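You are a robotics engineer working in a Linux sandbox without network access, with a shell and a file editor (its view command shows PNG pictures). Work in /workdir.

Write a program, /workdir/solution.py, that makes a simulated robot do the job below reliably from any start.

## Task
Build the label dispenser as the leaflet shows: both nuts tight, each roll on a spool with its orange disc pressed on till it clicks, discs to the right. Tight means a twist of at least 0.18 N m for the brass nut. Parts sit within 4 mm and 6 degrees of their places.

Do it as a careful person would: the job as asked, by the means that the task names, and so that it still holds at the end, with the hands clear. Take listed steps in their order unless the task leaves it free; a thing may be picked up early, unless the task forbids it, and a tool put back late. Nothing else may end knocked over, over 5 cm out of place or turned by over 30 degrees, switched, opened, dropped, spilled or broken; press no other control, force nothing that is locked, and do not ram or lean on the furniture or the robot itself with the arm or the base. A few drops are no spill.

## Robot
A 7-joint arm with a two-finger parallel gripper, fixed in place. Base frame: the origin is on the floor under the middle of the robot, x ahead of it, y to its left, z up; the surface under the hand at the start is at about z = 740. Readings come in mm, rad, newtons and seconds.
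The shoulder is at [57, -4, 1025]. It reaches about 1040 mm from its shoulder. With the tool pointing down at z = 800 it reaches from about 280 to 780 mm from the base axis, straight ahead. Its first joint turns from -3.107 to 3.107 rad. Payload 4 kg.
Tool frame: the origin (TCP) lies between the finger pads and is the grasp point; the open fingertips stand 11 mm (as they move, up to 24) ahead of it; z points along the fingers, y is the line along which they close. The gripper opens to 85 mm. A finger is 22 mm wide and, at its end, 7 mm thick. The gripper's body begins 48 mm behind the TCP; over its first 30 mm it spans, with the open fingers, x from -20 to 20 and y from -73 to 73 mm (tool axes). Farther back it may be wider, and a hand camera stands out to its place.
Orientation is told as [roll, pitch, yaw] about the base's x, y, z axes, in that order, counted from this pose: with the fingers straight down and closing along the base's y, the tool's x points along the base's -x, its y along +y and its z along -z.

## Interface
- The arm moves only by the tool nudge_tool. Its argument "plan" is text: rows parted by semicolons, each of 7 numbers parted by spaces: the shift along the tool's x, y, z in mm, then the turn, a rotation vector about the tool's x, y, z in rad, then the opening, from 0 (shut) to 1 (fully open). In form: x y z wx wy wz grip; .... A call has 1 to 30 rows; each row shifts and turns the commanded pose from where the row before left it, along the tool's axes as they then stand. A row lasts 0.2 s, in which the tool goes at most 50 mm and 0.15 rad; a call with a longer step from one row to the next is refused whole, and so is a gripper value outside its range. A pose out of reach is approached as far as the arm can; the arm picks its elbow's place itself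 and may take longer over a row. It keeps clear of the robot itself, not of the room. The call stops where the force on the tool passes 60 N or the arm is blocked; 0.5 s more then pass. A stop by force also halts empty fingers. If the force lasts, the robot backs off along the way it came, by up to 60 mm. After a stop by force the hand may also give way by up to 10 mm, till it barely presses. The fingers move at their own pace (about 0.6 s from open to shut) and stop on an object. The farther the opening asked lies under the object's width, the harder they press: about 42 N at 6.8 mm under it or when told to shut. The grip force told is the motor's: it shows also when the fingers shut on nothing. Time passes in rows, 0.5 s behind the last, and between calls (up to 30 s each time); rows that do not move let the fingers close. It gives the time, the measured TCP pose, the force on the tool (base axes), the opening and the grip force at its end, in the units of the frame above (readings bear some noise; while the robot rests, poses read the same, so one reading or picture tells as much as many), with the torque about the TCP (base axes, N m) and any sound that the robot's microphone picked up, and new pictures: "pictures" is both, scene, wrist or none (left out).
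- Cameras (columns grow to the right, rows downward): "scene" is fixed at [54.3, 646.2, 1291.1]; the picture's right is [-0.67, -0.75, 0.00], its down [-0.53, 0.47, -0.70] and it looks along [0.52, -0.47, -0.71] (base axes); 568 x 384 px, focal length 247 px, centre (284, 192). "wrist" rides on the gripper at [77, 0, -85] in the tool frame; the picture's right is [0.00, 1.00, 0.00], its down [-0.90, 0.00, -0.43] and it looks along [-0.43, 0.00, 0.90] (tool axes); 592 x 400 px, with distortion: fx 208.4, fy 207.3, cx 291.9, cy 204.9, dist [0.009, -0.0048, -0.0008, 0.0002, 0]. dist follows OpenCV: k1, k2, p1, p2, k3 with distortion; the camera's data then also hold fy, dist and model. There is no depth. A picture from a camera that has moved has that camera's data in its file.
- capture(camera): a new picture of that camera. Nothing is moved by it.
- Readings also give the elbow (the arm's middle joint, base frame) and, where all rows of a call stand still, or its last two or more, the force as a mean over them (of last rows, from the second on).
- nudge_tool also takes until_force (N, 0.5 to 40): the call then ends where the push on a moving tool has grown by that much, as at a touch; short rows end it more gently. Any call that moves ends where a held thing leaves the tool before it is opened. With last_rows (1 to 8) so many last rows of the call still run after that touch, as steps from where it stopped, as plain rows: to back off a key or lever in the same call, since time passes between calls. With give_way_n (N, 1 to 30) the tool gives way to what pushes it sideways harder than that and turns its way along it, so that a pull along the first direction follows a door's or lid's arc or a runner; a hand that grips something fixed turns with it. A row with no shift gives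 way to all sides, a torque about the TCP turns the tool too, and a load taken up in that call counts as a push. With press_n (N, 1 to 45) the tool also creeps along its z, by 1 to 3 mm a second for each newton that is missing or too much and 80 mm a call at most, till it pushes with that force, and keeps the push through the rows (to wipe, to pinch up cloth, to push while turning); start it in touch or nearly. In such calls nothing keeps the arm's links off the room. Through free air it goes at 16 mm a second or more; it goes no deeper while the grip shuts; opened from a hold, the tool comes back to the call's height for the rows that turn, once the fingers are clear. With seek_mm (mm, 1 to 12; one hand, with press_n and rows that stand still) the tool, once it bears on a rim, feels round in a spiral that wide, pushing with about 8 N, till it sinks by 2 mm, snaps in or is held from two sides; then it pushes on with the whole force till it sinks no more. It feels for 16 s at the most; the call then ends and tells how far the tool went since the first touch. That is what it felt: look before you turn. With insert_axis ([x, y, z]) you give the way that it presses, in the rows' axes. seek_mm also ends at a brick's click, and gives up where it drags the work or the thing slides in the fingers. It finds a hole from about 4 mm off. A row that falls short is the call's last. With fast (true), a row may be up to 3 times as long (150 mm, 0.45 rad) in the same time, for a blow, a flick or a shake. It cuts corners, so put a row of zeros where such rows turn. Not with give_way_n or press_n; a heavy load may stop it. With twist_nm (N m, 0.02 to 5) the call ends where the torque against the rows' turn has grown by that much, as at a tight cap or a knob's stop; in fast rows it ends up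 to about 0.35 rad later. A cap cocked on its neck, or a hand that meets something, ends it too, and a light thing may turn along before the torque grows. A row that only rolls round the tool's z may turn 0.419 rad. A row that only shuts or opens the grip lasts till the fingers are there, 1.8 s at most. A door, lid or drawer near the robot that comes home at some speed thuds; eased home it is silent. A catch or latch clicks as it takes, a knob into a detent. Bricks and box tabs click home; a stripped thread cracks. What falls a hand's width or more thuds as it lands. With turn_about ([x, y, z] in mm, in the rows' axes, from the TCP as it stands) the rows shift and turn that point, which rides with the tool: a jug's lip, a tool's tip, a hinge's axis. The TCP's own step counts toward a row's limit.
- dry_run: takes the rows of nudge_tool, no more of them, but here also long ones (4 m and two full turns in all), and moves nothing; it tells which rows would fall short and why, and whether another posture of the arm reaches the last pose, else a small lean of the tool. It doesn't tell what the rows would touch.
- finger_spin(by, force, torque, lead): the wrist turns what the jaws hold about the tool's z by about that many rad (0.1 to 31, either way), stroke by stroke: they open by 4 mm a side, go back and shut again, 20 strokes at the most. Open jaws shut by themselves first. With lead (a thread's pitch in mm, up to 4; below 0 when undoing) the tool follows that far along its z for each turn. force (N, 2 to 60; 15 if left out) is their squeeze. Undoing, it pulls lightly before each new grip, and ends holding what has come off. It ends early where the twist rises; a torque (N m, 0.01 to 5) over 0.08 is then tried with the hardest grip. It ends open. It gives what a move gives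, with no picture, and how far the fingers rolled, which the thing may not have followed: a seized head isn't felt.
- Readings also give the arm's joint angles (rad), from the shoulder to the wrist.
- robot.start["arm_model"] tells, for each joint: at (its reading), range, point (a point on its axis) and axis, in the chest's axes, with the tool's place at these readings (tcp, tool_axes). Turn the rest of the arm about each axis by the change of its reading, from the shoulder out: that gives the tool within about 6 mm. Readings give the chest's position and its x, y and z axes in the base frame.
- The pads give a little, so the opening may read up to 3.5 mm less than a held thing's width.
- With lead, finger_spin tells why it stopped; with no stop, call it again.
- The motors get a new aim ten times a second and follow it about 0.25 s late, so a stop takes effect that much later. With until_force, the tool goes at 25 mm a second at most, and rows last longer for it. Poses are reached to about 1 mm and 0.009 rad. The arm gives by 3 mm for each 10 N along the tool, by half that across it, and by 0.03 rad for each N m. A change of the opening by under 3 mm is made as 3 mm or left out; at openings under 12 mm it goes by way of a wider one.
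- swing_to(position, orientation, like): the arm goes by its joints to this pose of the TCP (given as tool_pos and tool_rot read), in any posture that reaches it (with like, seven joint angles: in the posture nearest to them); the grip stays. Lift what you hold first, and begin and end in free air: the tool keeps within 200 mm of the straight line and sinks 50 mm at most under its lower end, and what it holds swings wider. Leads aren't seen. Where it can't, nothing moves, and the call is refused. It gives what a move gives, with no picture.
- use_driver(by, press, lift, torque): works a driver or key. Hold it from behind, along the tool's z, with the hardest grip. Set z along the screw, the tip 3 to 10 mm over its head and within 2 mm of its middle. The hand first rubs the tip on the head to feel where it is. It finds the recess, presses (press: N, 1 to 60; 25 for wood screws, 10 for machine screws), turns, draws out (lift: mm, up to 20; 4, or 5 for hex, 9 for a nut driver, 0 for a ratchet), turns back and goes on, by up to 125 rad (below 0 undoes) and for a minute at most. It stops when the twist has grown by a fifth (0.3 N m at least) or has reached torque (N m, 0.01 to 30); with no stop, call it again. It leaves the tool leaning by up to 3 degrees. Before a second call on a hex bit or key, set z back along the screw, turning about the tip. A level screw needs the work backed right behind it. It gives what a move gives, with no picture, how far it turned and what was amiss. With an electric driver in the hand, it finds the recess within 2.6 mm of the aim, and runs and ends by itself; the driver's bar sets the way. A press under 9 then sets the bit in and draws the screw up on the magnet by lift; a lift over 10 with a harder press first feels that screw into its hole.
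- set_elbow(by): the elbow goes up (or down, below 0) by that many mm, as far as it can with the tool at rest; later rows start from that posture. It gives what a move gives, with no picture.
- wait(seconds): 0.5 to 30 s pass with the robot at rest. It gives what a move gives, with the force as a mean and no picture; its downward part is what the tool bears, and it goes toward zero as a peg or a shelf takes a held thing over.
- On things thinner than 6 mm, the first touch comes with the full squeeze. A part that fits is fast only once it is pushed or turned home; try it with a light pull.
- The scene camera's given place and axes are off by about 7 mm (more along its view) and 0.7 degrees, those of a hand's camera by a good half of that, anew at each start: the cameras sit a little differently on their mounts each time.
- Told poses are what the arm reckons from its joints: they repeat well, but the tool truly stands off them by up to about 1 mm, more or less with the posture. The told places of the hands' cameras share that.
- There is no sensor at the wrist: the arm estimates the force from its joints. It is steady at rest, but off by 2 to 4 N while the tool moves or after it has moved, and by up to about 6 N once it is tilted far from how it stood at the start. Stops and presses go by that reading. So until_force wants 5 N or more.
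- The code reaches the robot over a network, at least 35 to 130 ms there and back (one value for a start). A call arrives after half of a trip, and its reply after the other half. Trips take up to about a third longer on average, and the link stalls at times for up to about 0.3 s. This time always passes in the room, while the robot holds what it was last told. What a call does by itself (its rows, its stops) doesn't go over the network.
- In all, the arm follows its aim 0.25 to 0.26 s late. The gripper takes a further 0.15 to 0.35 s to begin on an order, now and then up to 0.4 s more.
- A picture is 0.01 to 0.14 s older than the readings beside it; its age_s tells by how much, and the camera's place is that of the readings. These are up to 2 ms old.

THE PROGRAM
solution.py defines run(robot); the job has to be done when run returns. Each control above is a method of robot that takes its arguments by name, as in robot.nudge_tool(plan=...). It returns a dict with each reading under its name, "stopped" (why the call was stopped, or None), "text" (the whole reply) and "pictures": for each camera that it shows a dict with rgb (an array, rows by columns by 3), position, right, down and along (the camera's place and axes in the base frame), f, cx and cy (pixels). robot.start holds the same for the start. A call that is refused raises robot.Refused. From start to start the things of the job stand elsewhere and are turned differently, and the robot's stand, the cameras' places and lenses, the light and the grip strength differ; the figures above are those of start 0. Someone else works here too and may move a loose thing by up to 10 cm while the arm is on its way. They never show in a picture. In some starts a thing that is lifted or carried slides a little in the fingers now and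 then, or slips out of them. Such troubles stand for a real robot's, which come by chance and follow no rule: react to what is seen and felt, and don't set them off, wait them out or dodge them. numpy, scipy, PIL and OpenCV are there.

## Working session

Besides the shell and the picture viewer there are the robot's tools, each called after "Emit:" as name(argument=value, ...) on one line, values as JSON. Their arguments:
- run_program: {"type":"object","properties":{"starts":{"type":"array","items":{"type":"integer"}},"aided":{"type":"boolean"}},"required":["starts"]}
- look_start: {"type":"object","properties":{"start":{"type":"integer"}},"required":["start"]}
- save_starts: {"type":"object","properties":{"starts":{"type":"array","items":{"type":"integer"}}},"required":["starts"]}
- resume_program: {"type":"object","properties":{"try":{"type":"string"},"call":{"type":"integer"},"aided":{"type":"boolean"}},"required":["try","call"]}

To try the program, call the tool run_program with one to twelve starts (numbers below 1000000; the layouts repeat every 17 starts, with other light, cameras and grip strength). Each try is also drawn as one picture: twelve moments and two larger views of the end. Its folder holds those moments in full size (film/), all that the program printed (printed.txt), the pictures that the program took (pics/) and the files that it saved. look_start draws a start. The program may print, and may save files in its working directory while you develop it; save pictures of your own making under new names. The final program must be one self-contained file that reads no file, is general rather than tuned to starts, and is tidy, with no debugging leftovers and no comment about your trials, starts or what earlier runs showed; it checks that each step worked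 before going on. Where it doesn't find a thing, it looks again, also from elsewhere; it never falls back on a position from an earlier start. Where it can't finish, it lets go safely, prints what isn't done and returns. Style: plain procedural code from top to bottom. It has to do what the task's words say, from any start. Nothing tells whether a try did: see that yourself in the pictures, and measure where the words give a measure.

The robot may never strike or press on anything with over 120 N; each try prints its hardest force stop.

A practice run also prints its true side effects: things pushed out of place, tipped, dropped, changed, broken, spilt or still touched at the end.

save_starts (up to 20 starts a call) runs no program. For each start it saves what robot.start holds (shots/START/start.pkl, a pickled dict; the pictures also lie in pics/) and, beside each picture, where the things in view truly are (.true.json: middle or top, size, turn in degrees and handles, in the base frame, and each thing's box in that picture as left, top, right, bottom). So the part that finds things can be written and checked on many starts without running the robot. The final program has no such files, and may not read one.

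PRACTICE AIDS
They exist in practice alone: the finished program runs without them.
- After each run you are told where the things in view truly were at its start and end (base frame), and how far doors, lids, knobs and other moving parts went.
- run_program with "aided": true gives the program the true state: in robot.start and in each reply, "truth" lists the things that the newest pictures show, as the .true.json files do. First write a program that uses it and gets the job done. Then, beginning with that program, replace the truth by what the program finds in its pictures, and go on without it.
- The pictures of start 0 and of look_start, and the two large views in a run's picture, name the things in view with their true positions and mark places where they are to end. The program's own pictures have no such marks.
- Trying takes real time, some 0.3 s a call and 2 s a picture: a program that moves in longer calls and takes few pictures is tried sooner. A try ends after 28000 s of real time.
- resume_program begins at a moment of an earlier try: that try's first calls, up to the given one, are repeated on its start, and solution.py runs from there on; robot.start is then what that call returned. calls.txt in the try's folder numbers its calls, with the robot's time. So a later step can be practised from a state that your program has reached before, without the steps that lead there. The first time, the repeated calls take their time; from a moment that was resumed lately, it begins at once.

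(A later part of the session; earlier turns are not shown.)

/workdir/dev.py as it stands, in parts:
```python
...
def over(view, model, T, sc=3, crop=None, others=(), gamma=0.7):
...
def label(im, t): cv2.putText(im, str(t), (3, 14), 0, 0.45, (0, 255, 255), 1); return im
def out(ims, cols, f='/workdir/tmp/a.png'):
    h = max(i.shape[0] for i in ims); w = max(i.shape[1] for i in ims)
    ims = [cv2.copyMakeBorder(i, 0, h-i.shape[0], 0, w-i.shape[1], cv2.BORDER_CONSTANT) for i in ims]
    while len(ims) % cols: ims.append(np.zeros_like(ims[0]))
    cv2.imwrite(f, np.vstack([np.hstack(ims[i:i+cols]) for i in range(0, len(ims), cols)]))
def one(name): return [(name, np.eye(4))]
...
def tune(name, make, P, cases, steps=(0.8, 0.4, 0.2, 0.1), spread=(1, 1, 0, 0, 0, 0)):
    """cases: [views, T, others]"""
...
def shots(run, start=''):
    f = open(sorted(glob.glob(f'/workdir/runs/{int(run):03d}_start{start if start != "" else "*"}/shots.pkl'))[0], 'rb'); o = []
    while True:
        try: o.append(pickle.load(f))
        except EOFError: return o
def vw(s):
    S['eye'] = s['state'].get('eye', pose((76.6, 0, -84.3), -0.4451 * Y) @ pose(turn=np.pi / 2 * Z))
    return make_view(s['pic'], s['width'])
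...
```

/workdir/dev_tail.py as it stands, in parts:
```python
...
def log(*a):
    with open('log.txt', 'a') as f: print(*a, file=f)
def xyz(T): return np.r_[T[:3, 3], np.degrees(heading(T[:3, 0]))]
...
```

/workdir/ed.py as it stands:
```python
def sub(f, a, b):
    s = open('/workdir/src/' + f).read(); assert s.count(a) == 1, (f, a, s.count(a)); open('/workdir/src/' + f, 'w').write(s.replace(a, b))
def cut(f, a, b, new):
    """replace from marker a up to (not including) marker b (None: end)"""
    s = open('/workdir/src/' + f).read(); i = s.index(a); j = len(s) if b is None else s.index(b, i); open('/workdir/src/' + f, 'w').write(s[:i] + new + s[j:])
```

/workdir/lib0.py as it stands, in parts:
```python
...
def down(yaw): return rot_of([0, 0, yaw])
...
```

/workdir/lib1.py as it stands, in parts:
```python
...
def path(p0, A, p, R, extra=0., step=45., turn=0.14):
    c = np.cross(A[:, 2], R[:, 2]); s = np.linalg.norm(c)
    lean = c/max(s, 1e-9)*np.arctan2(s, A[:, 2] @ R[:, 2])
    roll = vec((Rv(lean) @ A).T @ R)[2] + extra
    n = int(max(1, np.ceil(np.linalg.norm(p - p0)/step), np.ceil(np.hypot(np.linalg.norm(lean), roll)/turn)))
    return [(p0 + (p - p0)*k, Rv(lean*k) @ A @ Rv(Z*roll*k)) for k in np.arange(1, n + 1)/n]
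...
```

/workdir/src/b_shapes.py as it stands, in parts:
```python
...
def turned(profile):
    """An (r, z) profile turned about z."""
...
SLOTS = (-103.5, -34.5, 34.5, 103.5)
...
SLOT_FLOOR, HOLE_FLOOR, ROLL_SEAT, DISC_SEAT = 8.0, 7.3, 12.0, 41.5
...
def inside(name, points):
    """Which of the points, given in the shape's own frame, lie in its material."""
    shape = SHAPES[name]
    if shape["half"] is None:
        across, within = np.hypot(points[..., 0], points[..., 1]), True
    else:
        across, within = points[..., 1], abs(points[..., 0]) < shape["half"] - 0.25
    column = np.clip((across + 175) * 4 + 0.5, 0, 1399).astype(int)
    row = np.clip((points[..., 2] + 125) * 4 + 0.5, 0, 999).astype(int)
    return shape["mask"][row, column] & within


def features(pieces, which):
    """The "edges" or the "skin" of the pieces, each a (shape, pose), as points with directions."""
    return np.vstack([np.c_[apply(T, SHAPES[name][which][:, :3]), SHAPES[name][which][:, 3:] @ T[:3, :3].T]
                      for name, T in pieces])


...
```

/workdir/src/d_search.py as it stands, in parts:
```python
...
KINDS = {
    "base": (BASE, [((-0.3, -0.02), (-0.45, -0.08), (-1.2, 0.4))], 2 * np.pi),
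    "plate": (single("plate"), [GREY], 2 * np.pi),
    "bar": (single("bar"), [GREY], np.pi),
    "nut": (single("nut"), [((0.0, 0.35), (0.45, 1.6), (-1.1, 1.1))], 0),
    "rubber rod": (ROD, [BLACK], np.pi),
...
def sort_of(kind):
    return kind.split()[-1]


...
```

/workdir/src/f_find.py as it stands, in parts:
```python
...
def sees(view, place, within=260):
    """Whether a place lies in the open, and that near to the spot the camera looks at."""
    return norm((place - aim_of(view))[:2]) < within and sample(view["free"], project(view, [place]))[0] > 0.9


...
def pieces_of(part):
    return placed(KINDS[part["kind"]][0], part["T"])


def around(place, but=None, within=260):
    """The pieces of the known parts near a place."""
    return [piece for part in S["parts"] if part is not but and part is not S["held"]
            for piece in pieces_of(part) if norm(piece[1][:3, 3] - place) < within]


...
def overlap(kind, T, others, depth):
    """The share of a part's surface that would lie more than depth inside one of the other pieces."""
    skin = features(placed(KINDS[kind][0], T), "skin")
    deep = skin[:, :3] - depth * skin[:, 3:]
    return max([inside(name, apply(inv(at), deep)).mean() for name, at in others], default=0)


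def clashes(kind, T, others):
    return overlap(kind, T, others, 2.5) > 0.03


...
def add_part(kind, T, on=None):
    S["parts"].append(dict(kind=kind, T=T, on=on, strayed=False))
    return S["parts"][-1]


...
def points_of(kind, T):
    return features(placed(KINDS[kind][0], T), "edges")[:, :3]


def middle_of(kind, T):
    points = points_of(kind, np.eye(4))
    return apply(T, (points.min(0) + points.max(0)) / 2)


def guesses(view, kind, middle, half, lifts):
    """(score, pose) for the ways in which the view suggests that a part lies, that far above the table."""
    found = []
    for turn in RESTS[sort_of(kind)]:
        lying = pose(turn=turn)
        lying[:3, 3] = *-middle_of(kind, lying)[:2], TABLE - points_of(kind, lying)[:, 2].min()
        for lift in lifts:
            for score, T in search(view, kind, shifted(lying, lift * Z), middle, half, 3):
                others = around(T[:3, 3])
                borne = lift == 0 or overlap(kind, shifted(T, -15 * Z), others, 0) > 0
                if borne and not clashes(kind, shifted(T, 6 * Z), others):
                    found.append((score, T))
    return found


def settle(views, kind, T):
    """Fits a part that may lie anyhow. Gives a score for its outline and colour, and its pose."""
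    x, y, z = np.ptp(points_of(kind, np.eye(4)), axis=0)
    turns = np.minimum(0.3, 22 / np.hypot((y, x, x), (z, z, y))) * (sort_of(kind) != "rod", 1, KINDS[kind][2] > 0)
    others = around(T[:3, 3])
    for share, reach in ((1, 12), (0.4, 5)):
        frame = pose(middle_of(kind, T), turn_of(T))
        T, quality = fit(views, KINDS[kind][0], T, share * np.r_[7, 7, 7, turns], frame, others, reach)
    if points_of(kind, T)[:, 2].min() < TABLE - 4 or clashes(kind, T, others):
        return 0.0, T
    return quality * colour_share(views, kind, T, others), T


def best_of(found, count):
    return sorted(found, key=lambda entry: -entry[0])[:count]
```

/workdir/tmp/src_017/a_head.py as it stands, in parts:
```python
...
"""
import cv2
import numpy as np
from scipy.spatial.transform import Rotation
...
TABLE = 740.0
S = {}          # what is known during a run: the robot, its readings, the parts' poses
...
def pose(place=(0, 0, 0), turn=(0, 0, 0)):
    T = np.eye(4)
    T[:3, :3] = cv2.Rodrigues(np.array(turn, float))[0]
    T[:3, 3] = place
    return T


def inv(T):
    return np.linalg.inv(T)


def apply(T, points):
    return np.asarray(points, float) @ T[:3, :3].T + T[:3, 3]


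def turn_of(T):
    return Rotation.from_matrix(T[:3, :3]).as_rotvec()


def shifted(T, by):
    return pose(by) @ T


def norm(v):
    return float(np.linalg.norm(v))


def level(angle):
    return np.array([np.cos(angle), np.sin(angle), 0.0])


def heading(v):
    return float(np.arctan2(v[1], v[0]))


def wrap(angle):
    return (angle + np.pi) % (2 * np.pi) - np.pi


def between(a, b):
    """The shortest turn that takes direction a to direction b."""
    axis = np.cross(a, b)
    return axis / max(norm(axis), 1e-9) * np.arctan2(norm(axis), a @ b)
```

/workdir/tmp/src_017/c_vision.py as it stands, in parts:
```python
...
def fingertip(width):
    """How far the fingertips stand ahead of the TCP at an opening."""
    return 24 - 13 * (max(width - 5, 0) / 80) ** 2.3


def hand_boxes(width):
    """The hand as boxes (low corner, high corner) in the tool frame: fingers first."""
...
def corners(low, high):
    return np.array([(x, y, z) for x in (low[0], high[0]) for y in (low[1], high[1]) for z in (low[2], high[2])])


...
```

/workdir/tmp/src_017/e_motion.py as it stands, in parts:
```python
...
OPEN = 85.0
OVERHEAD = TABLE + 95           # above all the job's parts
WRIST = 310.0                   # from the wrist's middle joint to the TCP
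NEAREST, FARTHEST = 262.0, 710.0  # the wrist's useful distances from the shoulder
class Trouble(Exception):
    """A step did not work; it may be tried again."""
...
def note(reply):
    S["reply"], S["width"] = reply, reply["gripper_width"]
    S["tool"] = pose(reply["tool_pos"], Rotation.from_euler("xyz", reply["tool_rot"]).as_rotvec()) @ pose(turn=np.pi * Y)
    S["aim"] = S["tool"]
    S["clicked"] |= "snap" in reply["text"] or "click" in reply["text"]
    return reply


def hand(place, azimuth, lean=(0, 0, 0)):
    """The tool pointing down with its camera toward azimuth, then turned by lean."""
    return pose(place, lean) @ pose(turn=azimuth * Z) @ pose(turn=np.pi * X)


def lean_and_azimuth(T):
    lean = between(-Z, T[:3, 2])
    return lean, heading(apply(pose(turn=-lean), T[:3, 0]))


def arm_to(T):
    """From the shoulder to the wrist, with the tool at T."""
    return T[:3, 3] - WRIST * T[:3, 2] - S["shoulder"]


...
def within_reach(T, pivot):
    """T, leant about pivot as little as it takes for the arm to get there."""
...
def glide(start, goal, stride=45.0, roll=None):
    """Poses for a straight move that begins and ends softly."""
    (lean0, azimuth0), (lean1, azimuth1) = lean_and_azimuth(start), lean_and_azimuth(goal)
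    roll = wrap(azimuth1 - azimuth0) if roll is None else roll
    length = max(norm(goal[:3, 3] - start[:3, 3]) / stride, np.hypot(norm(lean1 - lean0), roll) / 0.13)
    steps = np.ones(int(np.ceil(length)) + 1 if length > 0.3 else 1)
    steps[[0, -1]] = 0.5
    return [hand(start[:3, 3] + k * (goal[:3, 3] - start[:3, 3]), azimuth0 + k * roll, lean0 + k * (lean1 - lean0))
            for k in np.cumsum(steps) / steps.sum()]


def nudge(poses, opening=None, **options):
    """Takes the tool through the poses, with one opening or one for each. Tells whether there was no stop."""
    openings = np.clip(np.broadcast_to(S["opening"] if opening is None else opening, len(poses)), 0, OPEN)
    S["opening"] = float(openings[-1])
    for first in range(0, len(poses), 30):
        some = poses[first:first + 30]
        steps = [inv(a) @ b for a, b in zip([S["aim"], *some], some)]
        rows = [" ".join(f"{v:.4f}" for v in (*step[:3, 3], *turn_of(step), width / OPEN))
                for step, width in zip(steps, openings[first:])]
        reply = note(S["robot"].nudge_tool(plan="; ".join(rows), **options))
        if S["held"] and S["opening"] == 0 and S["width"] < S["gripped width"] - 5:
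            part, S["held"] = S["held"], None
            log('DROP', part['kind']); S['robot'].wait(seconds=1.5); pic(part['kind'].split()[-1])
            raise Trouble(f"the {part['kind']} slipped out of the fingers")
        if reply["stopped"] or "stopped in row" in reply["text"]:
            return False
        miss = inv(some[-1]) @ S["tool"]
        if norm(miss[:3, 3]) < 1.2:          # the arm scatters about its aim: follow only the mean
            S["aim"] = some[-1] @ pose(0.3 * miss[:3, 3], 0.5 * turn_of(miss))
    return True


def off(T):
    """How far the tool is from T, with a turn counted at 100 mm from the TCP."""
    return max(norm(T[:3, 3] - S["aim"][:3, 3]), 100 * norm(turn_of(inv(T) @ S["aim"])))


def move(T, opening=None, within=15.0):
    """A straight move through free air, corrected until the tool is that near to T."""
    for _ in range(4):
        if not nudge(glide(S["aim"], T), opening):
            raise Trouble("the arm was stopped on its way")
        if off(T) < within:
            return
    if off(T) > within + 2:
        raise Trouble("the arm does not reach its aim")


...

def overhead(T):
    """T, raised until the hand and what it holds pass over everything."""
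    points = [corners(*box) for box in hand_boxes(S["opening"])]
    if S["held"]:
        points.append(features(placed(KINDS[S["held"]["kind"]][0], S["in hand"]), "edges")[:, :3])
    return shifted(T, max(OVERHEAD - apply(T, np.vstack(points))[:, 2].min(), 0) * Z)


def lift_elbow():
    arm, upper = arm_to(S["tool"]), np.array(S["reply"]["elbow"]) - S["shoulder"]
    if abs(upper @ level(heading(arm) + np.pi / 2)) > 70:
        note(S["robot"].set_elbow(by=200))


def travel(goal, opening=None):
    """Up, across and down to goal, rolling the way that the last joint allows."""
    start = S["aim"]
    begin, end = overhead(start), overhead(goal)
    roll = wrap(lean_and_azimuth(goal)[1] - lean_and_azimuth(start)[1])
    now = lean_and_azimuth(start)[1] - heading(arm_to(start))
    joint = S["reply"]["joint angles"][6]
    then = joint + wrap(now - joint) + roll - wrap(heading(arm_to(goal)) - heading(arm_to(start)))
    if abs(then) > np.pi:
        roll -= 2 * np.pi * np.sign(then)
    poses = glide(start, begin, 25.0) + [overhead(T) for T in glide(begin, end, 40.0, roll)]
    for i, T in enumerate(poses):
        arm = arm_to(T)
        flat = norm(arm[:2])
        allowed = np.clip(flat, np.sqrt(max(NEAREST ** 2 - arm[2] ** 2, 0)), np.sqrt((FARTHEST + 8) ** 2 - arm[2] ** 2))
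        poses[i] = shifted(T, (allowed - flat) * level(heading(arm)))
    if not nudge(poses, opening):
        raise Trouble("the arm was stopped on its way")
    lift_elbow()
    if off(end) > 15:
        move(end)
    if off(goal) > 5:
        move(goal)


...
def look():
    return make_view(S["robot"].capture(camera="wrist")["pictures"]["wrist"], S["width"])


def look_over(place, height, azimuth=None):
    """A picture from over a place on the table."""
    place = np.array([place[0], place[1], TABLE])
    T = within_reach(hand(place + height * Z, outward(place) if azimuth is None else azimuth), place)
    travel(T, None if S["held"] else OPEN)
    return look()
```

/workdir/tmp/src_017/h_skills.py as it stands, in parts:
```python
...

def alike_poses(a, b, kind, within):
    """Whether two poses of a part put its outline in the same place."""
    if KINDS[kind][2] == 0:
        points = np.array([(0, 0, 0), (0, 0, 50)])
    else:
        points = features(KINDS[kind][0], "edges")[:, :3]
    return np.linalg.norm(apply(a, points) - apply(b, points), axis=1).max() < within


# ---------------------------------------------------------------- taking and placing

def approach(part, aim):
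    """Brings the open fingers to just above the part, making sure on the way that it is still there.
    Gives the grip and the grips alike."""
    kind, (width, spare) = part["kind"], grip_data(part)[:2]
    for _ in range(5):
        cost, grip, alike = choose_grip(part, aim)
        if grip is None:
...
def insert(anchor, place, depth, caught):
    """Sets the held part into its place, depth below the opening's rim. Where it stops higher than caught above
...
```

```bash
cd /workdir && cp -r src tmp/src_018pre && python - <<'EOF'
from ed import *
sub('b_shapes.py', '''        across, within = points[..., 1], abs(points[..., 0]) < shape["half"] - 0.25
''', '''        across, within = points[..., 1], abs(points[..., 0]) < shape["half"] - 0.25
    if name == "base":
        within &= (abs(points[..., :1] - SLOTS).min(-1) > 8) | (abs(across) > 76) | (points[..., 2] < SLOT_FLOOR)
''')

cut('e_motion.py', 'def nudge(', 'def off(', '''def nudge(poses, opening=None, **options):
    """Takes the tool through the poses, with one opening or one for each. Tells whether nothing stopped it."""
    openings = np.clip(np.broadcast_to(S["opening"] if opening is None else opening, len(poses)), 0, OPEN)
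    S["opening"] = float(openings[-1])
    queue = list(zip(poses, openings))
    while queue:
        rows, at = [], S["aim"]
        while queue and len(rows) < 30:
            step = inv(at) @ queue[0][0]
            step = np.r_[step[:3, 3], turn_of(step)]
            count = np.ceil(max(norm(step[:3]) / 49, norm(step[3:]) / 0.148, 1))
            rows.append(" ".join(f"{v:.4f}" for v in (*step / count, queue[0][1] / OPEN)))
            at = at @ pose(step[:3] / count, step[3:] / count)
            if count == 1:
                queue.pop(0)
        reply = note(S["robot"].nudge_tool(plan="; ".join(rows), **options))
        parted = "left the tool" in reply["text"]
        if S["held"] and S["opening"] == 0 and (parted or S["width"] < S["gripped width"] - 5):
            part, S["held"] = S["held"], None
            part["T"] = S["tool"] @ S["in hand"]
            log('DROP', part['kind'], xyz(part['T']))
            raise Trouble(f"the {part['kind']} slipped out of the fingers")
        if reply["stopped"] or "stopped in row" in reply["text"]:
            return parted
        miss = inv(at) @ S["tool"]
        if norm(miss[:3, 3]) < 1.2:          # the arm scatters about its aim: follow only the mean
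            S["aim"] = at @ pose(0.3 * miss[:3, 3], 0.5 * turn_of(miss))
    return True


''')

cut('e_motion.py', 'def overhead(', 'def lift_elbow(', '''def cells(points):
    """Where points lie in the maps, which have 5 mm cells."""
    return tuple(np.clip(np.int32(points[:, 1::-1] / 5 + 260), 0, 519).T)


def shortfall(T):
    """How far T must rise for the empty hand to pass over everything, or a loaded one over what lies near it."""
    if not S["held"]:
        return OVERHEAD - min(apply(T, corners(*box))[:, 2].min() for box in hand_boxes(S["opening"]))
    points = apply(T, S["load"])
    return (S["relief"][cells(points)] + CLEARANCE - points[:, 2]).max()


def overhead(T):
    return shifted(T, max(shortfall(T), 0) * Z)


def in_range(T):
    """T, shifted toward or from the robot as far as the arm needs."""
    arm = arm_to(T)
    flat = norm(arm[:2])
    allowed = np.clip(flat, *np.sqrt(np.maximum(np.array([NEAREST, FARTHEST + 8]) ** 2 - arm[2] ** 2, 0)))
    return shifted(T, (allowed - flat) * level(heading(arm)))


def low_way(start, goal, roll, bow):
    """Poses for carrying from over start to over goal, bowed to the side, each just clear of what lies near."""
    span = goal[:3, 3] - start[:3, 3]
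    poses = [start, *glide(start, goal, 30 / (1 + 2 * abs(bow) / (norm(span) + 30)), roll)]
    sideways = bow * np.sin(np.linspace(0, np.pi, len(poses)))
    poses = [in_range(shifted(T, by * level(heading(span) + np.pi / 2))) for T, by in zip(poses, sideways)]
    needs = np.array([T[2, 3] + shortfall(T) for T in poses])
    needs[[0, -1]] = np.maximum(needs[[0, -1]], (start[2, 3], goal[2, 3]))
    index = np.arange(len(poses))
    heights = (needs - 25 * np.maximum(abs(index[:, None] - index) - 1, 0)).max(1)
    return [shifted(T, (z - T[2, 3]) * Z) for T, z in zip(poses, heights)]


def hazard(poses):
    """A way is the worse for a load the longer and higher it is, and the more it leaves the known table."""
    places = np.array([T[:3, 3] for T in poses])
    return (places[:, 2] - TABLE + 5 * S["table"][cells(places)]).sum()


''')

cut('e_motion.py', '    start = S["aim"]\n    begin, end', '    roll = wrap(', '    start = S["aim"]\n')
cut('e_motion.py', '    poses = glide(start, begin, 25.0)', '    if off(goal) > 5:', '''    if S["held"]:
        across = min((low_way(start, goal, roll, bow) for bow in (0, -50, 50, -100, 100, -150, 150, -200, 200)), key=hazard)
    else:
        across = [overhead(T) for T in (start, *glide(overhead(start), overhead(goal), 40.0, roll))]
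    above = [shifted(T, (over[2, 3] - T[2, 3]) * Z) for T, over in ((start, across[0]), (goal, across[-1]))]
    if not nudge([in_range(T) for T in glide(start, above[0], 25.0) + across[1:]], opening):
        raise Trouble("the arm was stopped on its way")
    lift_elbow()
    if off(above[1]) > 15:
        move(in_range(above[1]))
''')
cut('e_motion.py', 'def look_over(', None, '''def viewpoint(place, height, azimuth):
    """A pose for looking down on a place of the table."""
    place = np.array([place[0], place[1], TABLE])
    return in_range(within_reach(hand(place + height * Z, azimuth), place))


def look_from(T):
    travel(T, OPEN)
    return look()


''')
sub('e_motion.py', 'WRIST = 310.0 ', 'CLEARANCE = 18.0                # kept under a part that is carried\nWRIST = 310.0 ')

# ---- finding
sub('f_find.py', '''if part is not but and part is not S["held"]
''', '''if part is not but and part is not S["held"] and not part["lost"]
''')
sub('f_find.py', 'on=on, strayed=False)', 'on=on, lost=False, strayed=False, fixed=False)')
sub('f_find.py', '''                others = around(T[:3, 3])
                borne = lift == 0 or overlap(kind, shifted(T, -15 * Z), others, 0) > 0
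                if borne and not''', '''                others = around(T[:3, 3])
                if borne(kind, T, others) and not''')
sub('f_find.py', 'def guesses(', '''def borne(kind, T, others):
    """Whether a part at T lies on the table or on one of the other pieces."""
    lowest = points_of(kind, T)[:, 2].min() - TABLE
    return -4 < lowest < 12 or lowest > 0 and any(overlap(kind, shifted(T, -by * Z), others, 0) for by in (5, 10, 15))


def guesses(''')
sub('f_find.py', 'if points_of(kind, T)[:, 2].min() < TABLE - 4 or clashes(kind, T, others):', 'if clashes(kind, T, others) or not borne(kind, T, others):')
sub('f_find.py', 'overlap(kind, T, others, 2.5) > 0.03', 'overlap(kind, T, others, 2.5) > 0.04')
s = open('src/f_find.py').read().rstrip('\n') + '''


def alike_poses(a, b, kind, within):
    """Whether two poses of a part put its outline in the same place."""
    points, period = points_of(kind, np.eye(4)), KINDS[kind][2]
    if period == 0:
        points = points * Z
    return any(np.linalg.norm(apply(a, points) - apply(b @ pose(turn=turn * Z), points), axis=1).max() < within
               for turn in (0, period))


def tilt_of(T):
    return norm(between(T[:3, 2], Z))


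'''
open('src/f_find.py', 'w').write(s)
EOF
cat > src/g_grips.py <<'EOF'
# ---------------------------------------------------------------- room for the hand

def distance_from(shapes):
    """A map of how far each cell lies from the nearest of some sets of points, each filled out to its hull."""
    outside = np.ones((520, 520), np.uint8)
    for points in shapes:
        cv2.fillConvexPoly(outside, cv2.convexHull(np.int32(points[:, :2] / 5 + 260)), 0)
    return 5 * cv2.distanceTransform(outside, cv2.DIST_L2, 5)


def map_ground():
    """Notes the table that the job's parts are laid out on, and the ground between them and the robot.
    Whatever else stands on the table stands beyond that ground."""
    shapes = [points_of(part["kind"], part["T"]) for part in S["parts"]]
    S["table"] = distance_from([np.vstack(shapes)])
    S["ground"] = np.minimum(S["table"], distance_from([np.vstack([points, S["shoulder"]]) for points in shapes]))


def surface(pieces):
    return np.vstack([features(pieces, which)[:, :3] for which in ("edges", "skin")])


def map_relief():
    """Notes how high things stand near each cell, and the points of the hand and of what it holds."""
    top = np.float32(TABLE + np.clip(2.5 * (S["ground"] - 45), 0, 80))
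    points = surface(around(S["tool"][:3, 3], within=2000))
    np.maximum.at(top, cells(points), points[:, 2])
    S["relief"] = cv2.dilate(top, cv2.getStructuringElement(cv2.MORPH_ELLIPSE, (9, 9)))
    grids = [np.meshgrid(*(np.linspace(a, b, int(abs(b - a) / 25) + 2) for a, b in zip(*box))) for box in hand_boxes(S["width"])]
    S["load"] = np.vstack([np.stack(grid, -1).reshape(-1, 3) for grid in grids] + [points_of(S["held"]["kind"], S["in hand"])])


def arm_strain(T):
    """How near the arm comes to its limits with the tool at T and the elbow up."""
    arm = arm_to(T)
    reach = norm(arm)
    if not NEAREST <= reach <= FARTHEST + 1:
        return np.inf
    side = level(heading(arm) + np.pi / 2)
    forearm = apply(pose(turn=np.arccos((reach ** 2 + 314 ** 2 - 421 ** 2) / (2 * 314 * reach)) * side), arm / reach)
    bend = np.arccos(np.clip(forearm @ T[:3, 2], -1, 1))
    swivel = np.arctan2(T[:3, 2] @ side, T[:3, 2] @ np.cross(side, forearm))
    lean, azimuth = lean_and_azimuth(T)
    roll = abs(wrap(azimuth - heading(arm)))
    return (1.5 * norm(lean) + 0.3 * roll + 20 * max(roll - 2.2, 0) + 40 * max(bend - 1.8, 0) + 5 * max(0.35 - bend, 0)
            + 6 * max(abs(swivel) - 1.9, 0) + 0.02 * max(reach - 680, 0))


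def obstacle_points(place, but):
    points = surface(around(place, but, 2000))
    points = points[(np.linalg.norm(points - place, axis=1) < 230) & (points[:, 2] > TABLE + 3)]
    return points[np.unique(np.int32(points // 4), axis=0, return_index=True)[1]]


def gap_to(T, opening, points):
    """The least gap between the points and the hand at T."""
    local, gaps = np.float32(apply(inv(T), points)), [20.0]
    for index, (low, high) in enumerate(np.float32(hand_boxes(opening))):
        outside = np.maximum(low - local, local - high)
        outside = outside[outside.max(1) < 20]
        if len(outside):
            gap = np.linalg.norm(np.maximum(outside, 0), axis=1) + np.minimum(outside.max(1), 0)
            gaps.append(gap.min() - (3 if index >= 8 else 0))
    return min(gaps)


def room(T, opening, points):
    """The least gap that the hand has to the points and the table as it is lowered to T."""
    heights = np.array([apply(T, corners(*box))[:, 2].min() - TABLE for box in hand_boxes(opening)])
    points = points[points[:, 2] > TABLE + heights.min() - 12]
    return min(gap_to(T, opening, np.vstack([points - rise * Z for rise in (0, 15, 35)])),
               heights[8:].min() - 3, heights.min() if heights.min() < -1 else 20)


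def exposure(T):
    """How far the hand reaches out over unknown ground, low down."""
    tips = np.vstack([apply(T, corners(*box)) for box in hand_boxes(40)[3:]])
    return max(0, (S["ground"][cells(tips)] - 0.4 * (tips[:, 2] - TABLE)).max())


CRAMPED = 25            # the cost from which on the hand would touch something


def easiest(tools, opening, points, pivot, extra=0):
    """(cost, index) of the easiest of the tool poses. The hand may lean about the pivot to get there."""
    leant = [within_reach(T, pivot) for T in tools]
    costs = np.add(extra, [arm_strain(L) + 40 * norm(turn_of(inv(T) @ L)) + 0.08 * exposure(L)
                           + 8 * sum(apart(L, failed) < 25 for failed in S["failed"]) for T, L in zip(tools, leant)])
    best = (np.inf, 0)
    for index in np.argsort(costs):
        if costs[index] < best[0]:
            gap = room(leant[index], opening, points)
            best = min(best, (costs[index] + (12 * np.exp(-gap / 3) if gap > 0 else CRAMPED - 3 * gap), index))
    return best


# ---------------------------------------------------------------- choosing a grip

ROUND = np.arange(0, 2 * np.pi, np.pi / 24)

# Per kind: the width between the fingers, the room they get beside it, the spot that they grip (toward the camera,
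# up) and the lowest they may reach in the part's frame, the camera's azimuths, and the hand's tilts in degrees.
GRIPS = {
    "plate": (14.0, 9, (0, 44), 29, (np.pi / 2, -np.pi / 2), (0, 10, 18, 26, 34, 42, 50)),
    "bar": (20.0, 10, (10, 8), 1.8, (0, np.pi), (20,)),
    "nut": (29.4, 10, (0, 9.5), 3, ROUND, (0, 7, 14, 20)),
    "rod": (10.0, 10, (4, 0), -7.5, (0, np.pi), (14, 22)),
    "spool": (24.4, 12, (0, 28), 15, ROUND, (0, 12, 24, 36, 46)),
    "roll": (51.6, 11, (0, 27), 13, ROUND, (0, 12, 22, 32, 42, 50)),
    "disc": (57.0, 10, (0, 15), 5.5, ROUND, (0, 8, 16, 24)),
    "unit": (51.6, 15, (0, 28.5), 13.5, ROUND, (58, 62, 66)),
    "press": (16.0, 0, (11, 17), 17, ROUND, (6, 14, 22, 30)),
}

# Per kind, the ways to pinch a part that has fallen: the width, the middle, and the lines to close along.
ACROSS = [level(angle) for angle in ROUND[:24:2]]
PINCHES = {
    "plate": [(14.0, (0, 0, 35), [X]), (64.5, (0, 9.8, 42), [(0, 0.985, -0.174)])],
    "bar": [(20.0, (0, 0, 6), [Y]), (11.7, (0, 0, 6), [Z])],
    "nut": [(29.4, (0, 0, 9.5), ACROSS), (14.8, (0, 0, 7.4), [Z])],
    "spool": [(24.4, (0, 0, 29), ACROSS)],
    "roll": [(51.6, (0, 0, 20), ACROSS), (40.1, (0, 0, 20), [Z])],
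    "disc": [(57.0, (0, 0, 15), ACROSS)],
}


def grips(sort):
    """Tool poses in the part's frame, in sets that the part's symmetry makes alike."""
    width, _, (out, up), low, azimuths, tilts = GRIPS[sort]
    for tilt in np.radians(tilts):
        depth = (up - low - 11 * np.sin(tilt)) / np.cos(tilt)
        alike = [hand(out * level(a) + up * Z, a) @ pose(turn=tilt * Y) @ pose((depth - fingertip(width)) * Z) for a in azimuths]
        if sort == "rod":
            alike = [pose(turn=roll * X) @ G for G in alike for roll in (0, -0.12, 0.12, -0.24, 0.24)]
        yield from [[G] for G in alike] if sort == "plate" else [alike]
        if sort == "unit":
            yield [pose(66 * Z, np.pi * X) @ G for G in alike]


def choose_grip(part, aim):
    """The best way to take the part from where it is to aim."""
    width, spare = GRIPS[sort_of(part["kind"])][:2]
    here, there = obstacle_points(part["T"][:3, 3], part), obstacle_points(aim[:3, 3], part)
    best = dict(cost=np.inf)
    for alike in grips(sort_of(part["kind"])):
        cost, index = easiest([part["T"] @ G for G in alike], width + spare, here, part["T"][:3, 3])
        if cost < best["cost"]:
            cost += easiest([aim @ G for G in alike], width + 4, there, aim[:3, 3])[0]
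            if cost < best["cost"]:
                best = dict(cost=cost, width=width, opening=width + spare, pose=alike[index], alike=alike)
    return best


def most_upright(in_hand):
    """A held part's pose with the hand tilted so as to bring it as near upright as it can, low over the table."""
    tries = [hand((0, 0, 0), 0) @ pose(turn=tilt * Y) @ in_hand for tilt in np.radians((0, 10, -10, 20, -20, 30, -30, 42, -42, 55))]
    T = max(tries, key=lambda T: round(T[2, 2], 2))
    return pose(turn=between(T[:3, 2], Z)) @ T if tilt_of(T) < 0.22 else T


def choose_pinch(part):
    """The best way to take a fallen part so as to stand it up."""
    own = surface(pieces_of(part))
    points = np.vstack([obstacle_points(part["T"][:3, 3], part), own])
    best = dict(cost=np.inf)
    for width, middle, lines in PINCHES[sort_of(part["kind"])]:
        middle, tools, extra = apply(part["T"], middle), [], []
        for closing in np.vstack([lines, np.negative(lines)]) @ part["T"][:3, :3].T:
            square = hand(middle, heading(closing) + np.pi / 2, between(level(heading(closing)), closing))
            for tilt in np.radians(range(-36, 61, 12)) if abs(closing[2]) < 0.5 else ():
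                T = square @ pose(turn=tilt * Y)
                left = tilt_of(most_upright(inv(T) @ part["T"]))
                for side, bite in itertools.product((0, -6, 6), (11, 7, 3)):
                    tool = T @ pose((side, 0, bite - fingertip(width)))
                    if gap_to(tool, width + 3, own) > 0:
                        tools.append(tool)
                        extra.append(9 * left + 0.25 * abs(side) + 0.3 * (11 - bite))
        for opening in (width + 14, width + 8) if tools else ():
            cost, index = easiest(tools, opening, points, middle, extra)
            if cost < best["cost"]:
                best = dict(cost=cost, width=width, opening=opening, pose=inv(part["T"]) @ tools[index])
    return best


def free_spot():
    """A pose for the held part on a free spot of the table, as upright as the hand can turn it."""
    part = S["held"]
    standing = most_upright(S["in hand"])
    standing[:3, 3] -= *middle_of(part["kind"], standing)[:2], points_of(part["kind"], standing)[:, 2].min()
    free = 5 * cv2.distanceTransform(np.uint8((S["relief"] == TABLE) & (S["table"] == 0)), cv2.DIST_L2, 5)
    spots = np.array([(x, y, TABLE) for x in range(-990, 1000, 30) for y in range(-990, 1000, 30)])
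    costs = 0.006 * np.linalg.norm(spots - S["tool"][:3, 3], axis=1) + 20 * np.exp(-free[cells(spots)] / 20)
    found = []
    for k in np.argsort(costs)[:30]:
        homes = [pose(spots[k], yaw * Z) @ standing for yaw in ROUND[::3]]
        extra = [costs[k] + 40 * np.mean(free[cells(points_of(part["kind"], T))] == 0) for T in homes]
        cost, index = easiest([shifted(T, 8 * Z) @ inv(S["in hand"]) for T in homes], S["width"] + 12,
                              obstacle_points(spots[k], part), spots[k], extra)
        found.append((-cost, homes[index]))
    log('free spot', round(-best_of(found, 1)[0][0], 1), xyz(best_of(found, 1)[0][1]), 'tilt', round(np.degrees(tilt_of(standing))))
    return best_of(found, 1)[0][1]


EOF
python - <<'EOF'
import sys; sys.path.insert(0, '/workdir')
from ed import *
sub('a_head.py', 'import cv2\n', 'import itertools\n\nimport cv2\n')
cut('e_motion.py', 'def off(', 'def move(', '''def apart(a, b):
    """How far two poses are apart, with a turn counted at 100 mm."""
    return max(norm(a[:3, 3] - b[:3, 3]), 100 * norm(turn_of(inv(a) @ b)))


def off(T):
    return apart(T, S["aim"])


''')
EOF
```

```text
(no output)
```

```bash
cd /workdir && for f in runs/01[67]_start*/log.txt; do grep -v '^#' $f | grep "in hand\|SLID\|^seated\|^pushed\|^sought [-0-9.]* \[[^]]*\]$" | awk -v f=$(basename $(dirname $f)) '/in hand/{sub(/ *in hand /,""); if(n%2==0){printf "\n%s %s", f, $0}else{sub(/^[a-z ]*/,""); printf " | %s", $0}; n++; next}{printf " %s", $0}'; done | grep -v " plate .*seated -\?0\.[0-9]*$" | sed 's/_start/_/' | cut -c1-150
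```

```text
016_17 plate [-1.37  0.3   0.  ] -0.0 0.71 | [-0.99  0.43 -0.49] -0.4 0.75 seated 8.4 pushed 5.0 sought -0.4 [-0.81 -1.28]
016_17 plate [-1.44  0.35 -0.  ] -0.0 0.73 | [-1.    0.39 -0.43] -0.5 0.77 seated 8.9 pushed 5.1 sought -0.4 [-1.1   0.11]
016_17 plate [-1.37  0.43 -0.  ] 0.0 0.67 | [-0.84  0.49 -0.11] -0.7 0.71 seated 8.2 pushed 5.1 sought -0.1 [-1.4   1.31]
016_17 bar [-1.33  0.3   0.  ] 0.0 0.81 | [-1.54  0.3  -0.73] -0.0 0.85 seated 0.35
016_17 nut [-0.78  0.3   0.  ] -0.0 0.72 | [-1.12  0.31  0.42] -1.2 0.72 seated 0.1
016_17 nut [-1.54  0.46  0.  ] 0.0 0.66 | [-1.87  0.5   0.47] -2.1 0.61 SLID seated 3.27 pushed 3.17 sought -1.73 [-2.5   0.38] sought 0.53 [306.16 18
016_17 rubber rod [-0.45  0.35  0.  ] -0.0 0.65 | [ 1.9   0.33 -3.07] -2.9 0.64 seated 0.14 sought 0.41 [339.41 208.63 757.   131.01]
016_17 steel rod [-1.45  0.68  0.  ] -0.0 0.48 | [0.46 0.65 5.63] -1.8 0.56 SLID seated -0.16
016_17 red roll [-1.9   0.35  0.  ] 0.0 0.89 | [-1.49  0.34 -0.47] 0.0 0.85 SLID seated -0.03
016_17 disc [-1.65  0.71 -0.  ] 0.0 0.48 | [ 0.61  0.2  -3.31] 2.2 0.6 SLID seated 3.59 pushed 3.19
016_20 plate [-0.42 -0.23 -0.  ] -0.0 0.79 | [-0.52 -0.22 -0.09] 0.2 0.79 seated 7.9 pushed 4.5 sought -0.2 [-0.45  1.49]
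016_20 bar [ 0.18 -0.41 -0.  ] -0.0 0.83 | [-0.31 -0.41 -0.18] 0.3 0.85 seated 0.16
016_20 nut [-0.69 -0.28  0.  ] 0.0 0.65 | [ 0.04 -0.3  -0.96] 1.9 0.68 seated -0.2
016_20 nut [ 0.49 -0.34  0.  ] -0.0 0.67 | [ 0.8  -0.32 -0.33] -1.8 0.54 seated 0.04
016_20 rubber rod [-0.52 -0.37  0.  ] 0.0 0.75 | [-1.72 -0.31  4.28] 2.4 0.71 seated -0.09
016_20 steel rod [ 1.22 -0.06  0.  ] -0.0 0.36 | [-0.09 -0.42 15.99] 1.0 0.64 SLID seated 0.62
016_20 spool [-0.83 -0.31 -0.  ] 0.0 0.57 | [-1.05 -0.31  0.31] -0.0 0.6 seated 5.92 pushed 0.52
016_20 red roll [-0.8  -0.35 -0.  ] -0.0 0.84 | [-0.73 -0.35 -0.12] -0.3 0.88 seated -0.3
016_20 disc [-0.64  0.32 -0.  ] 0.0 0.46 | [-2.79 -0.1   1.61] 0.5 0.66 SLID seated 20.32 pushed 20.32 sought 6.82 [-0.73  0.54]
016_21 plate [-0.58 -0.03  0.  ] 0.0 0.77 | [-0.04 -0.15  0.38] -0.9 0.66 seated 8.1 pushed -0.1
016_21 bar [-0.87 -0.19  0.  ] -0.0 0.78 | [-1.86 -0.21  0.26] 0.7 0.78 seated 10.1 pushed 10.1
016_21 nut [ 0.29 -0.18 -0.  ] 0.0 0.67 | [-0.5  -0.23  0.97] 0.1 0.72 seated 2.9 pushed 2.8 sought -0.5 [-0.5   0.31]
016_21 nut [-0.63 -0.1   0.  ] -0.0 0.65 | [ 0.44 -0.09 -1.49] 0.0 0.65 seated -0.3
016_21 nut [-0.38 -0.3   0.  ] 0.0 0.68 | [-2.28 -0.31  2.39] -1.8 0.72 seated 4.69 pushed 4.69 sought -0.71 [4.42 1.82]
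016_21 nut [-0.68 -0.66  0.  ] -0.0 0.32 | [ 2.24 -0.21 -4.48] -1.3 0.33 seated 3.22 pushed 2.32 sought -1.88 [-1.8  -1.14]
016_53 plate [-0.64 -0.19 -0.  ] -0.0 0.68 | [ 0.17 -0.13 -0.07] -1.0 0.72 seated 6.8 pushed 0.0
016_53 bar [ 0.36 -0.15  0.  ] -0.0 0.86 | [ 1.22 -0.18 -1.24] -0.9 0.85 seated 10.34 pushed 10.34
017_18 plate [-1.05  0.46  0.  ] 0.0 0.79 | [-0.84  0.42  0.47] -0.6 0.72 seated 8.1 pushed 7.4 sought -0.2 [-0.45 -0.32]
017_18 bar [-0.15  0.44 -0.  ] 0.0 0.86 | [1.9  0.45 0.62] -1.3 0.87 seated 4.16 pushed 3.76
017_18 nut [-0.32  0.45  0.  ] 0.0 0.64 | [-0.16  0.47 -0.15] -1.0 0.7 seated 2.3 sought -1.0 [-0.14 -1.43] sought 0.55 [144.29 513.62 740.     0.  ] 
017_18 nut [ 2.09  0.44 -0.  ] -0.0 0.47 | [ 1.79 -0.04  0.55] -0.8 0.36 SLID seated 3.79 pushed -3.11
017_22 plate [ 1.62  0.65 -0.  ] -0.0 0.34 | [ 8.03  0.07 -7.99] 5.7 0.41 SLID
017_24 bar [ 0.19 -0.17  0.  ] 0.0 0.9 | [ 0.16 -0.17  0.08] 0.1 0.88 seated -0.13
017_24 nut [-0.55 -0.2   0.  ] 0.0 0.67 | [-0.82 -0.17  0.43] 0.2 0.61 seated -0.7
017_24 nut [-0.37 -0.13  0.  ] 0.0 0.7 | [-1.35 -0.05  1.3 ] -0.1 0.7 seated 2.1
017_24 rubber rod [-0.15 -0.31  0.  ] 0.0 0.63 | [-1.45 -0.2   2.16] 2.0 0.65 seated 0.31
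017_24 steel rod [-0.22 -0.29 -0.  ] -0.0 0.51 | [ 3.17  0.25 10.47] -0.7 0.6 seated 0.23
017_24 spool [-0.2  -0.23 -0.  ] 0.0 0.51 | [-0.34 -0.27  1.31] -2.6 0.68 SLID seated 5.21 pushed 0.01
017_24 red roll [-0.11 -0.27  0.  ] 0.0 0.9 | [-0.08 -0.28 -0.03] 0.0 0.9 seated -0.4
017_24 disc [-0.43 -0.13 -0.  ] 0.0 0.57 | [-2.29 -0.15  2.19] -0.4 0.66 seated 0.2
017_24 unit [ 0.55 -0.31 -0.  ] -0.0 0.52 | [ 0.31 -0.52  0.33] 1.4 0.63 seated -0.03
017_24 yellow roll [ 0.27 -0.25  0.  ] -0.0 0.78 | [ 0.37 -0.27 -0.17] -0.2 0.78 seated -0.4
017_24 disc [-1.34 -0.18 -0.  ] 0.0 0.49 | [ 2.45 -0.35 -4.25] 2.3 0.71 SLID seated 27.22 pushed 4.32
017_24 unit [0.98 0.12 0.  ] -0.0 0.54 | [ 0.65 -0.1   0.83] 0.8 0.65 seated -0.15
017_26 plate [ 0.62 -0.71 -0.  ] 0.0 0.77 | [ 0.59 -0.7   0.2 ] -0.1 0.77 seated 0.1 sought 0.25 [ 690.72 -402.2   740.     90.35] sought 0.23 [ 689.9
```

```bash
cd /workdir && cat > src/h_skills.py <<'EOF'
EOF
cat > t23.py <<'EOF'
from dev import *
sh = shots(17, 24)
ims = []
for i, s in enumerate(sh):
    st = s['state']
    if st.get('held') and st['held']['kind'] == 'disc':
        print(i, s['name'])
        for k in (i - 1, i, i + 1):
            t = sh[k]; S.update(t['state']); v = vw(t)
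            if k == i: T = v['tool'] @ S['in hand']
            else:
                T = min([p['T'] for p in S['parts'] if p['kind'] == 'disc'], key=lambda T: norm(T[:3, 3] - v['tool'][:3, 3]))
            ims.append(label(over(v, one('disc'), T, 3, (420, 400)), f"{k} {t['name'][-20:]}"))
out(ims, 3)
EOF
python t23.py
```

```text
96 fit_roll>load_spool>attempt>fit_part>insert>bring>look
117 fit_roll>load_spool>attempt>fit_part>insert>bring>look
```

View /workdir/tmp/a.png

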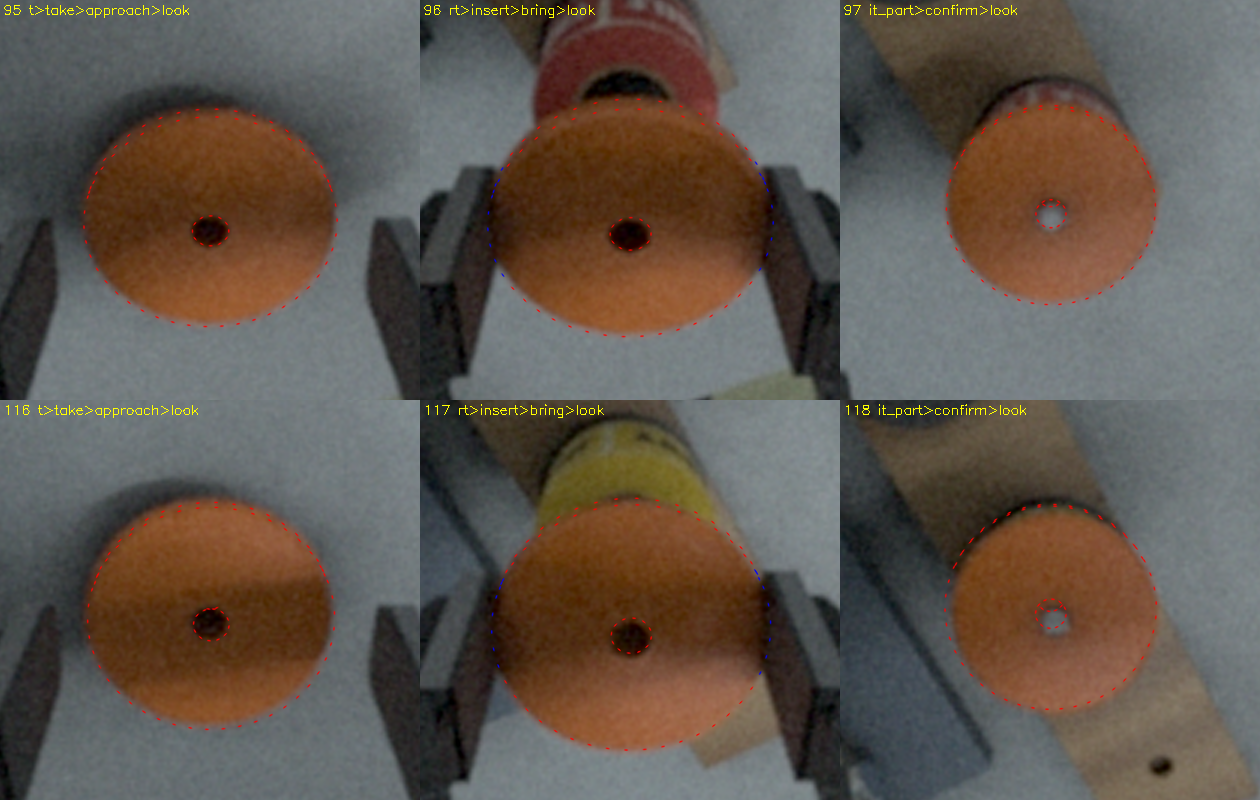

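```bash
cd /workdir && cat > t24.py <<'EOF'
from dev import *
for run, start in ((17, 24), (16, 17), (16, 20), (17, 18)):
    sh = shots(run, start)
    S.update([s for s in sh if s['state'].get('ground') is not None][0]['state']); P0 = S['parts']
    for p in P0: p['lost'] = False
    for kind, make, P in (('disc', lambda r, top, low: turned([(4.1, 0), (12, 0), (12, low), (r, low), (r, top), (4.1, top)]), dict(r=28.5, top=17, low=13)),
                          ('nut', lambda r, top, low: turned([(4, 0), (9, 0), (9, low), (r, low), (r, top), (4, top)]), dict(r=13.7, top=14.8, low=4.2))):
        cases = []
        for p in [p for p in P0 if p['kind'] == kind]:
            vs = []
            for s in sh:
                st = s['state']
                if st.get('held'): continue
                if s is not sh[0] and st.get('ground') is not None and not any(q['kind'] == kind and norm(q['T'][:3, 3] - p['T'][:3, 3]) < 4 for q in st['parts']): continue
                v = vw(s)
                if sees(v, p['T'][:3, 3], 150): vs.append(v)
            if len(vs) > 2 and min(v['told'][2, 3] for v in vs) < 900: cases.append([vs, p['T'], []])
        if cases: print(run, start, [len(c[0]) for c in cases], end=' '); tune(kind, make, P, cases)
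EOF
python t24.py 2>&1 | cut -c1-110
```

```text
17 24 [7, 12, 14] disc 0.576 {'r': 28.3, 'top': 16.5, 'low': 13.6} [array([ 340.7 , -185.97,  740.  ,    0.  ]
17 24 [5, 3] nut 0.436 {'r': 13.9, 'top': 14.7, 'low': 4.4} [array([317.99, 293.9 , 740.  ,   0.  ]), array([2
16 17 [13, 6] disc 0.584 {'r': 28.3, 'top': 16.9, 'low': 14.6} [array([107.71, 493.88, 740.  ,   0.  ]), array
16 17 [3, 4] nut 0.421 {'r': 13.7, 'top': 14.7, 'low': 3.0} [array([ 39.59, 451.3 , 740.  ,   0.  ]), array([2
16 20 [15, 6] disc 0.612 {'r': 28.5, 'top': 17.2, 'low': 14.6} [array([127.14, 584.83, 740.  ,   0.  ]), array
16 20 [3, 3] nut 0.482 {'r': 13.4, 'top': 15.0, 'low': 4.8} [array([ 69.57, 552.75, 740.  ,   0.  ]), array([1
17 18 [13, 15] disc 0.569 {'r': 28.3, 'top': 16.4, 'low': 13.0} [array([244.51, 422.03, 740.  ,   0.  ]), arra
17 18 [6, 3] nut 0.362 {'r': 13.6, 'top': 14.0, 'low': 4.6} [array([113.62, 479.34, 740.  ,   0.  ]), array([2
```

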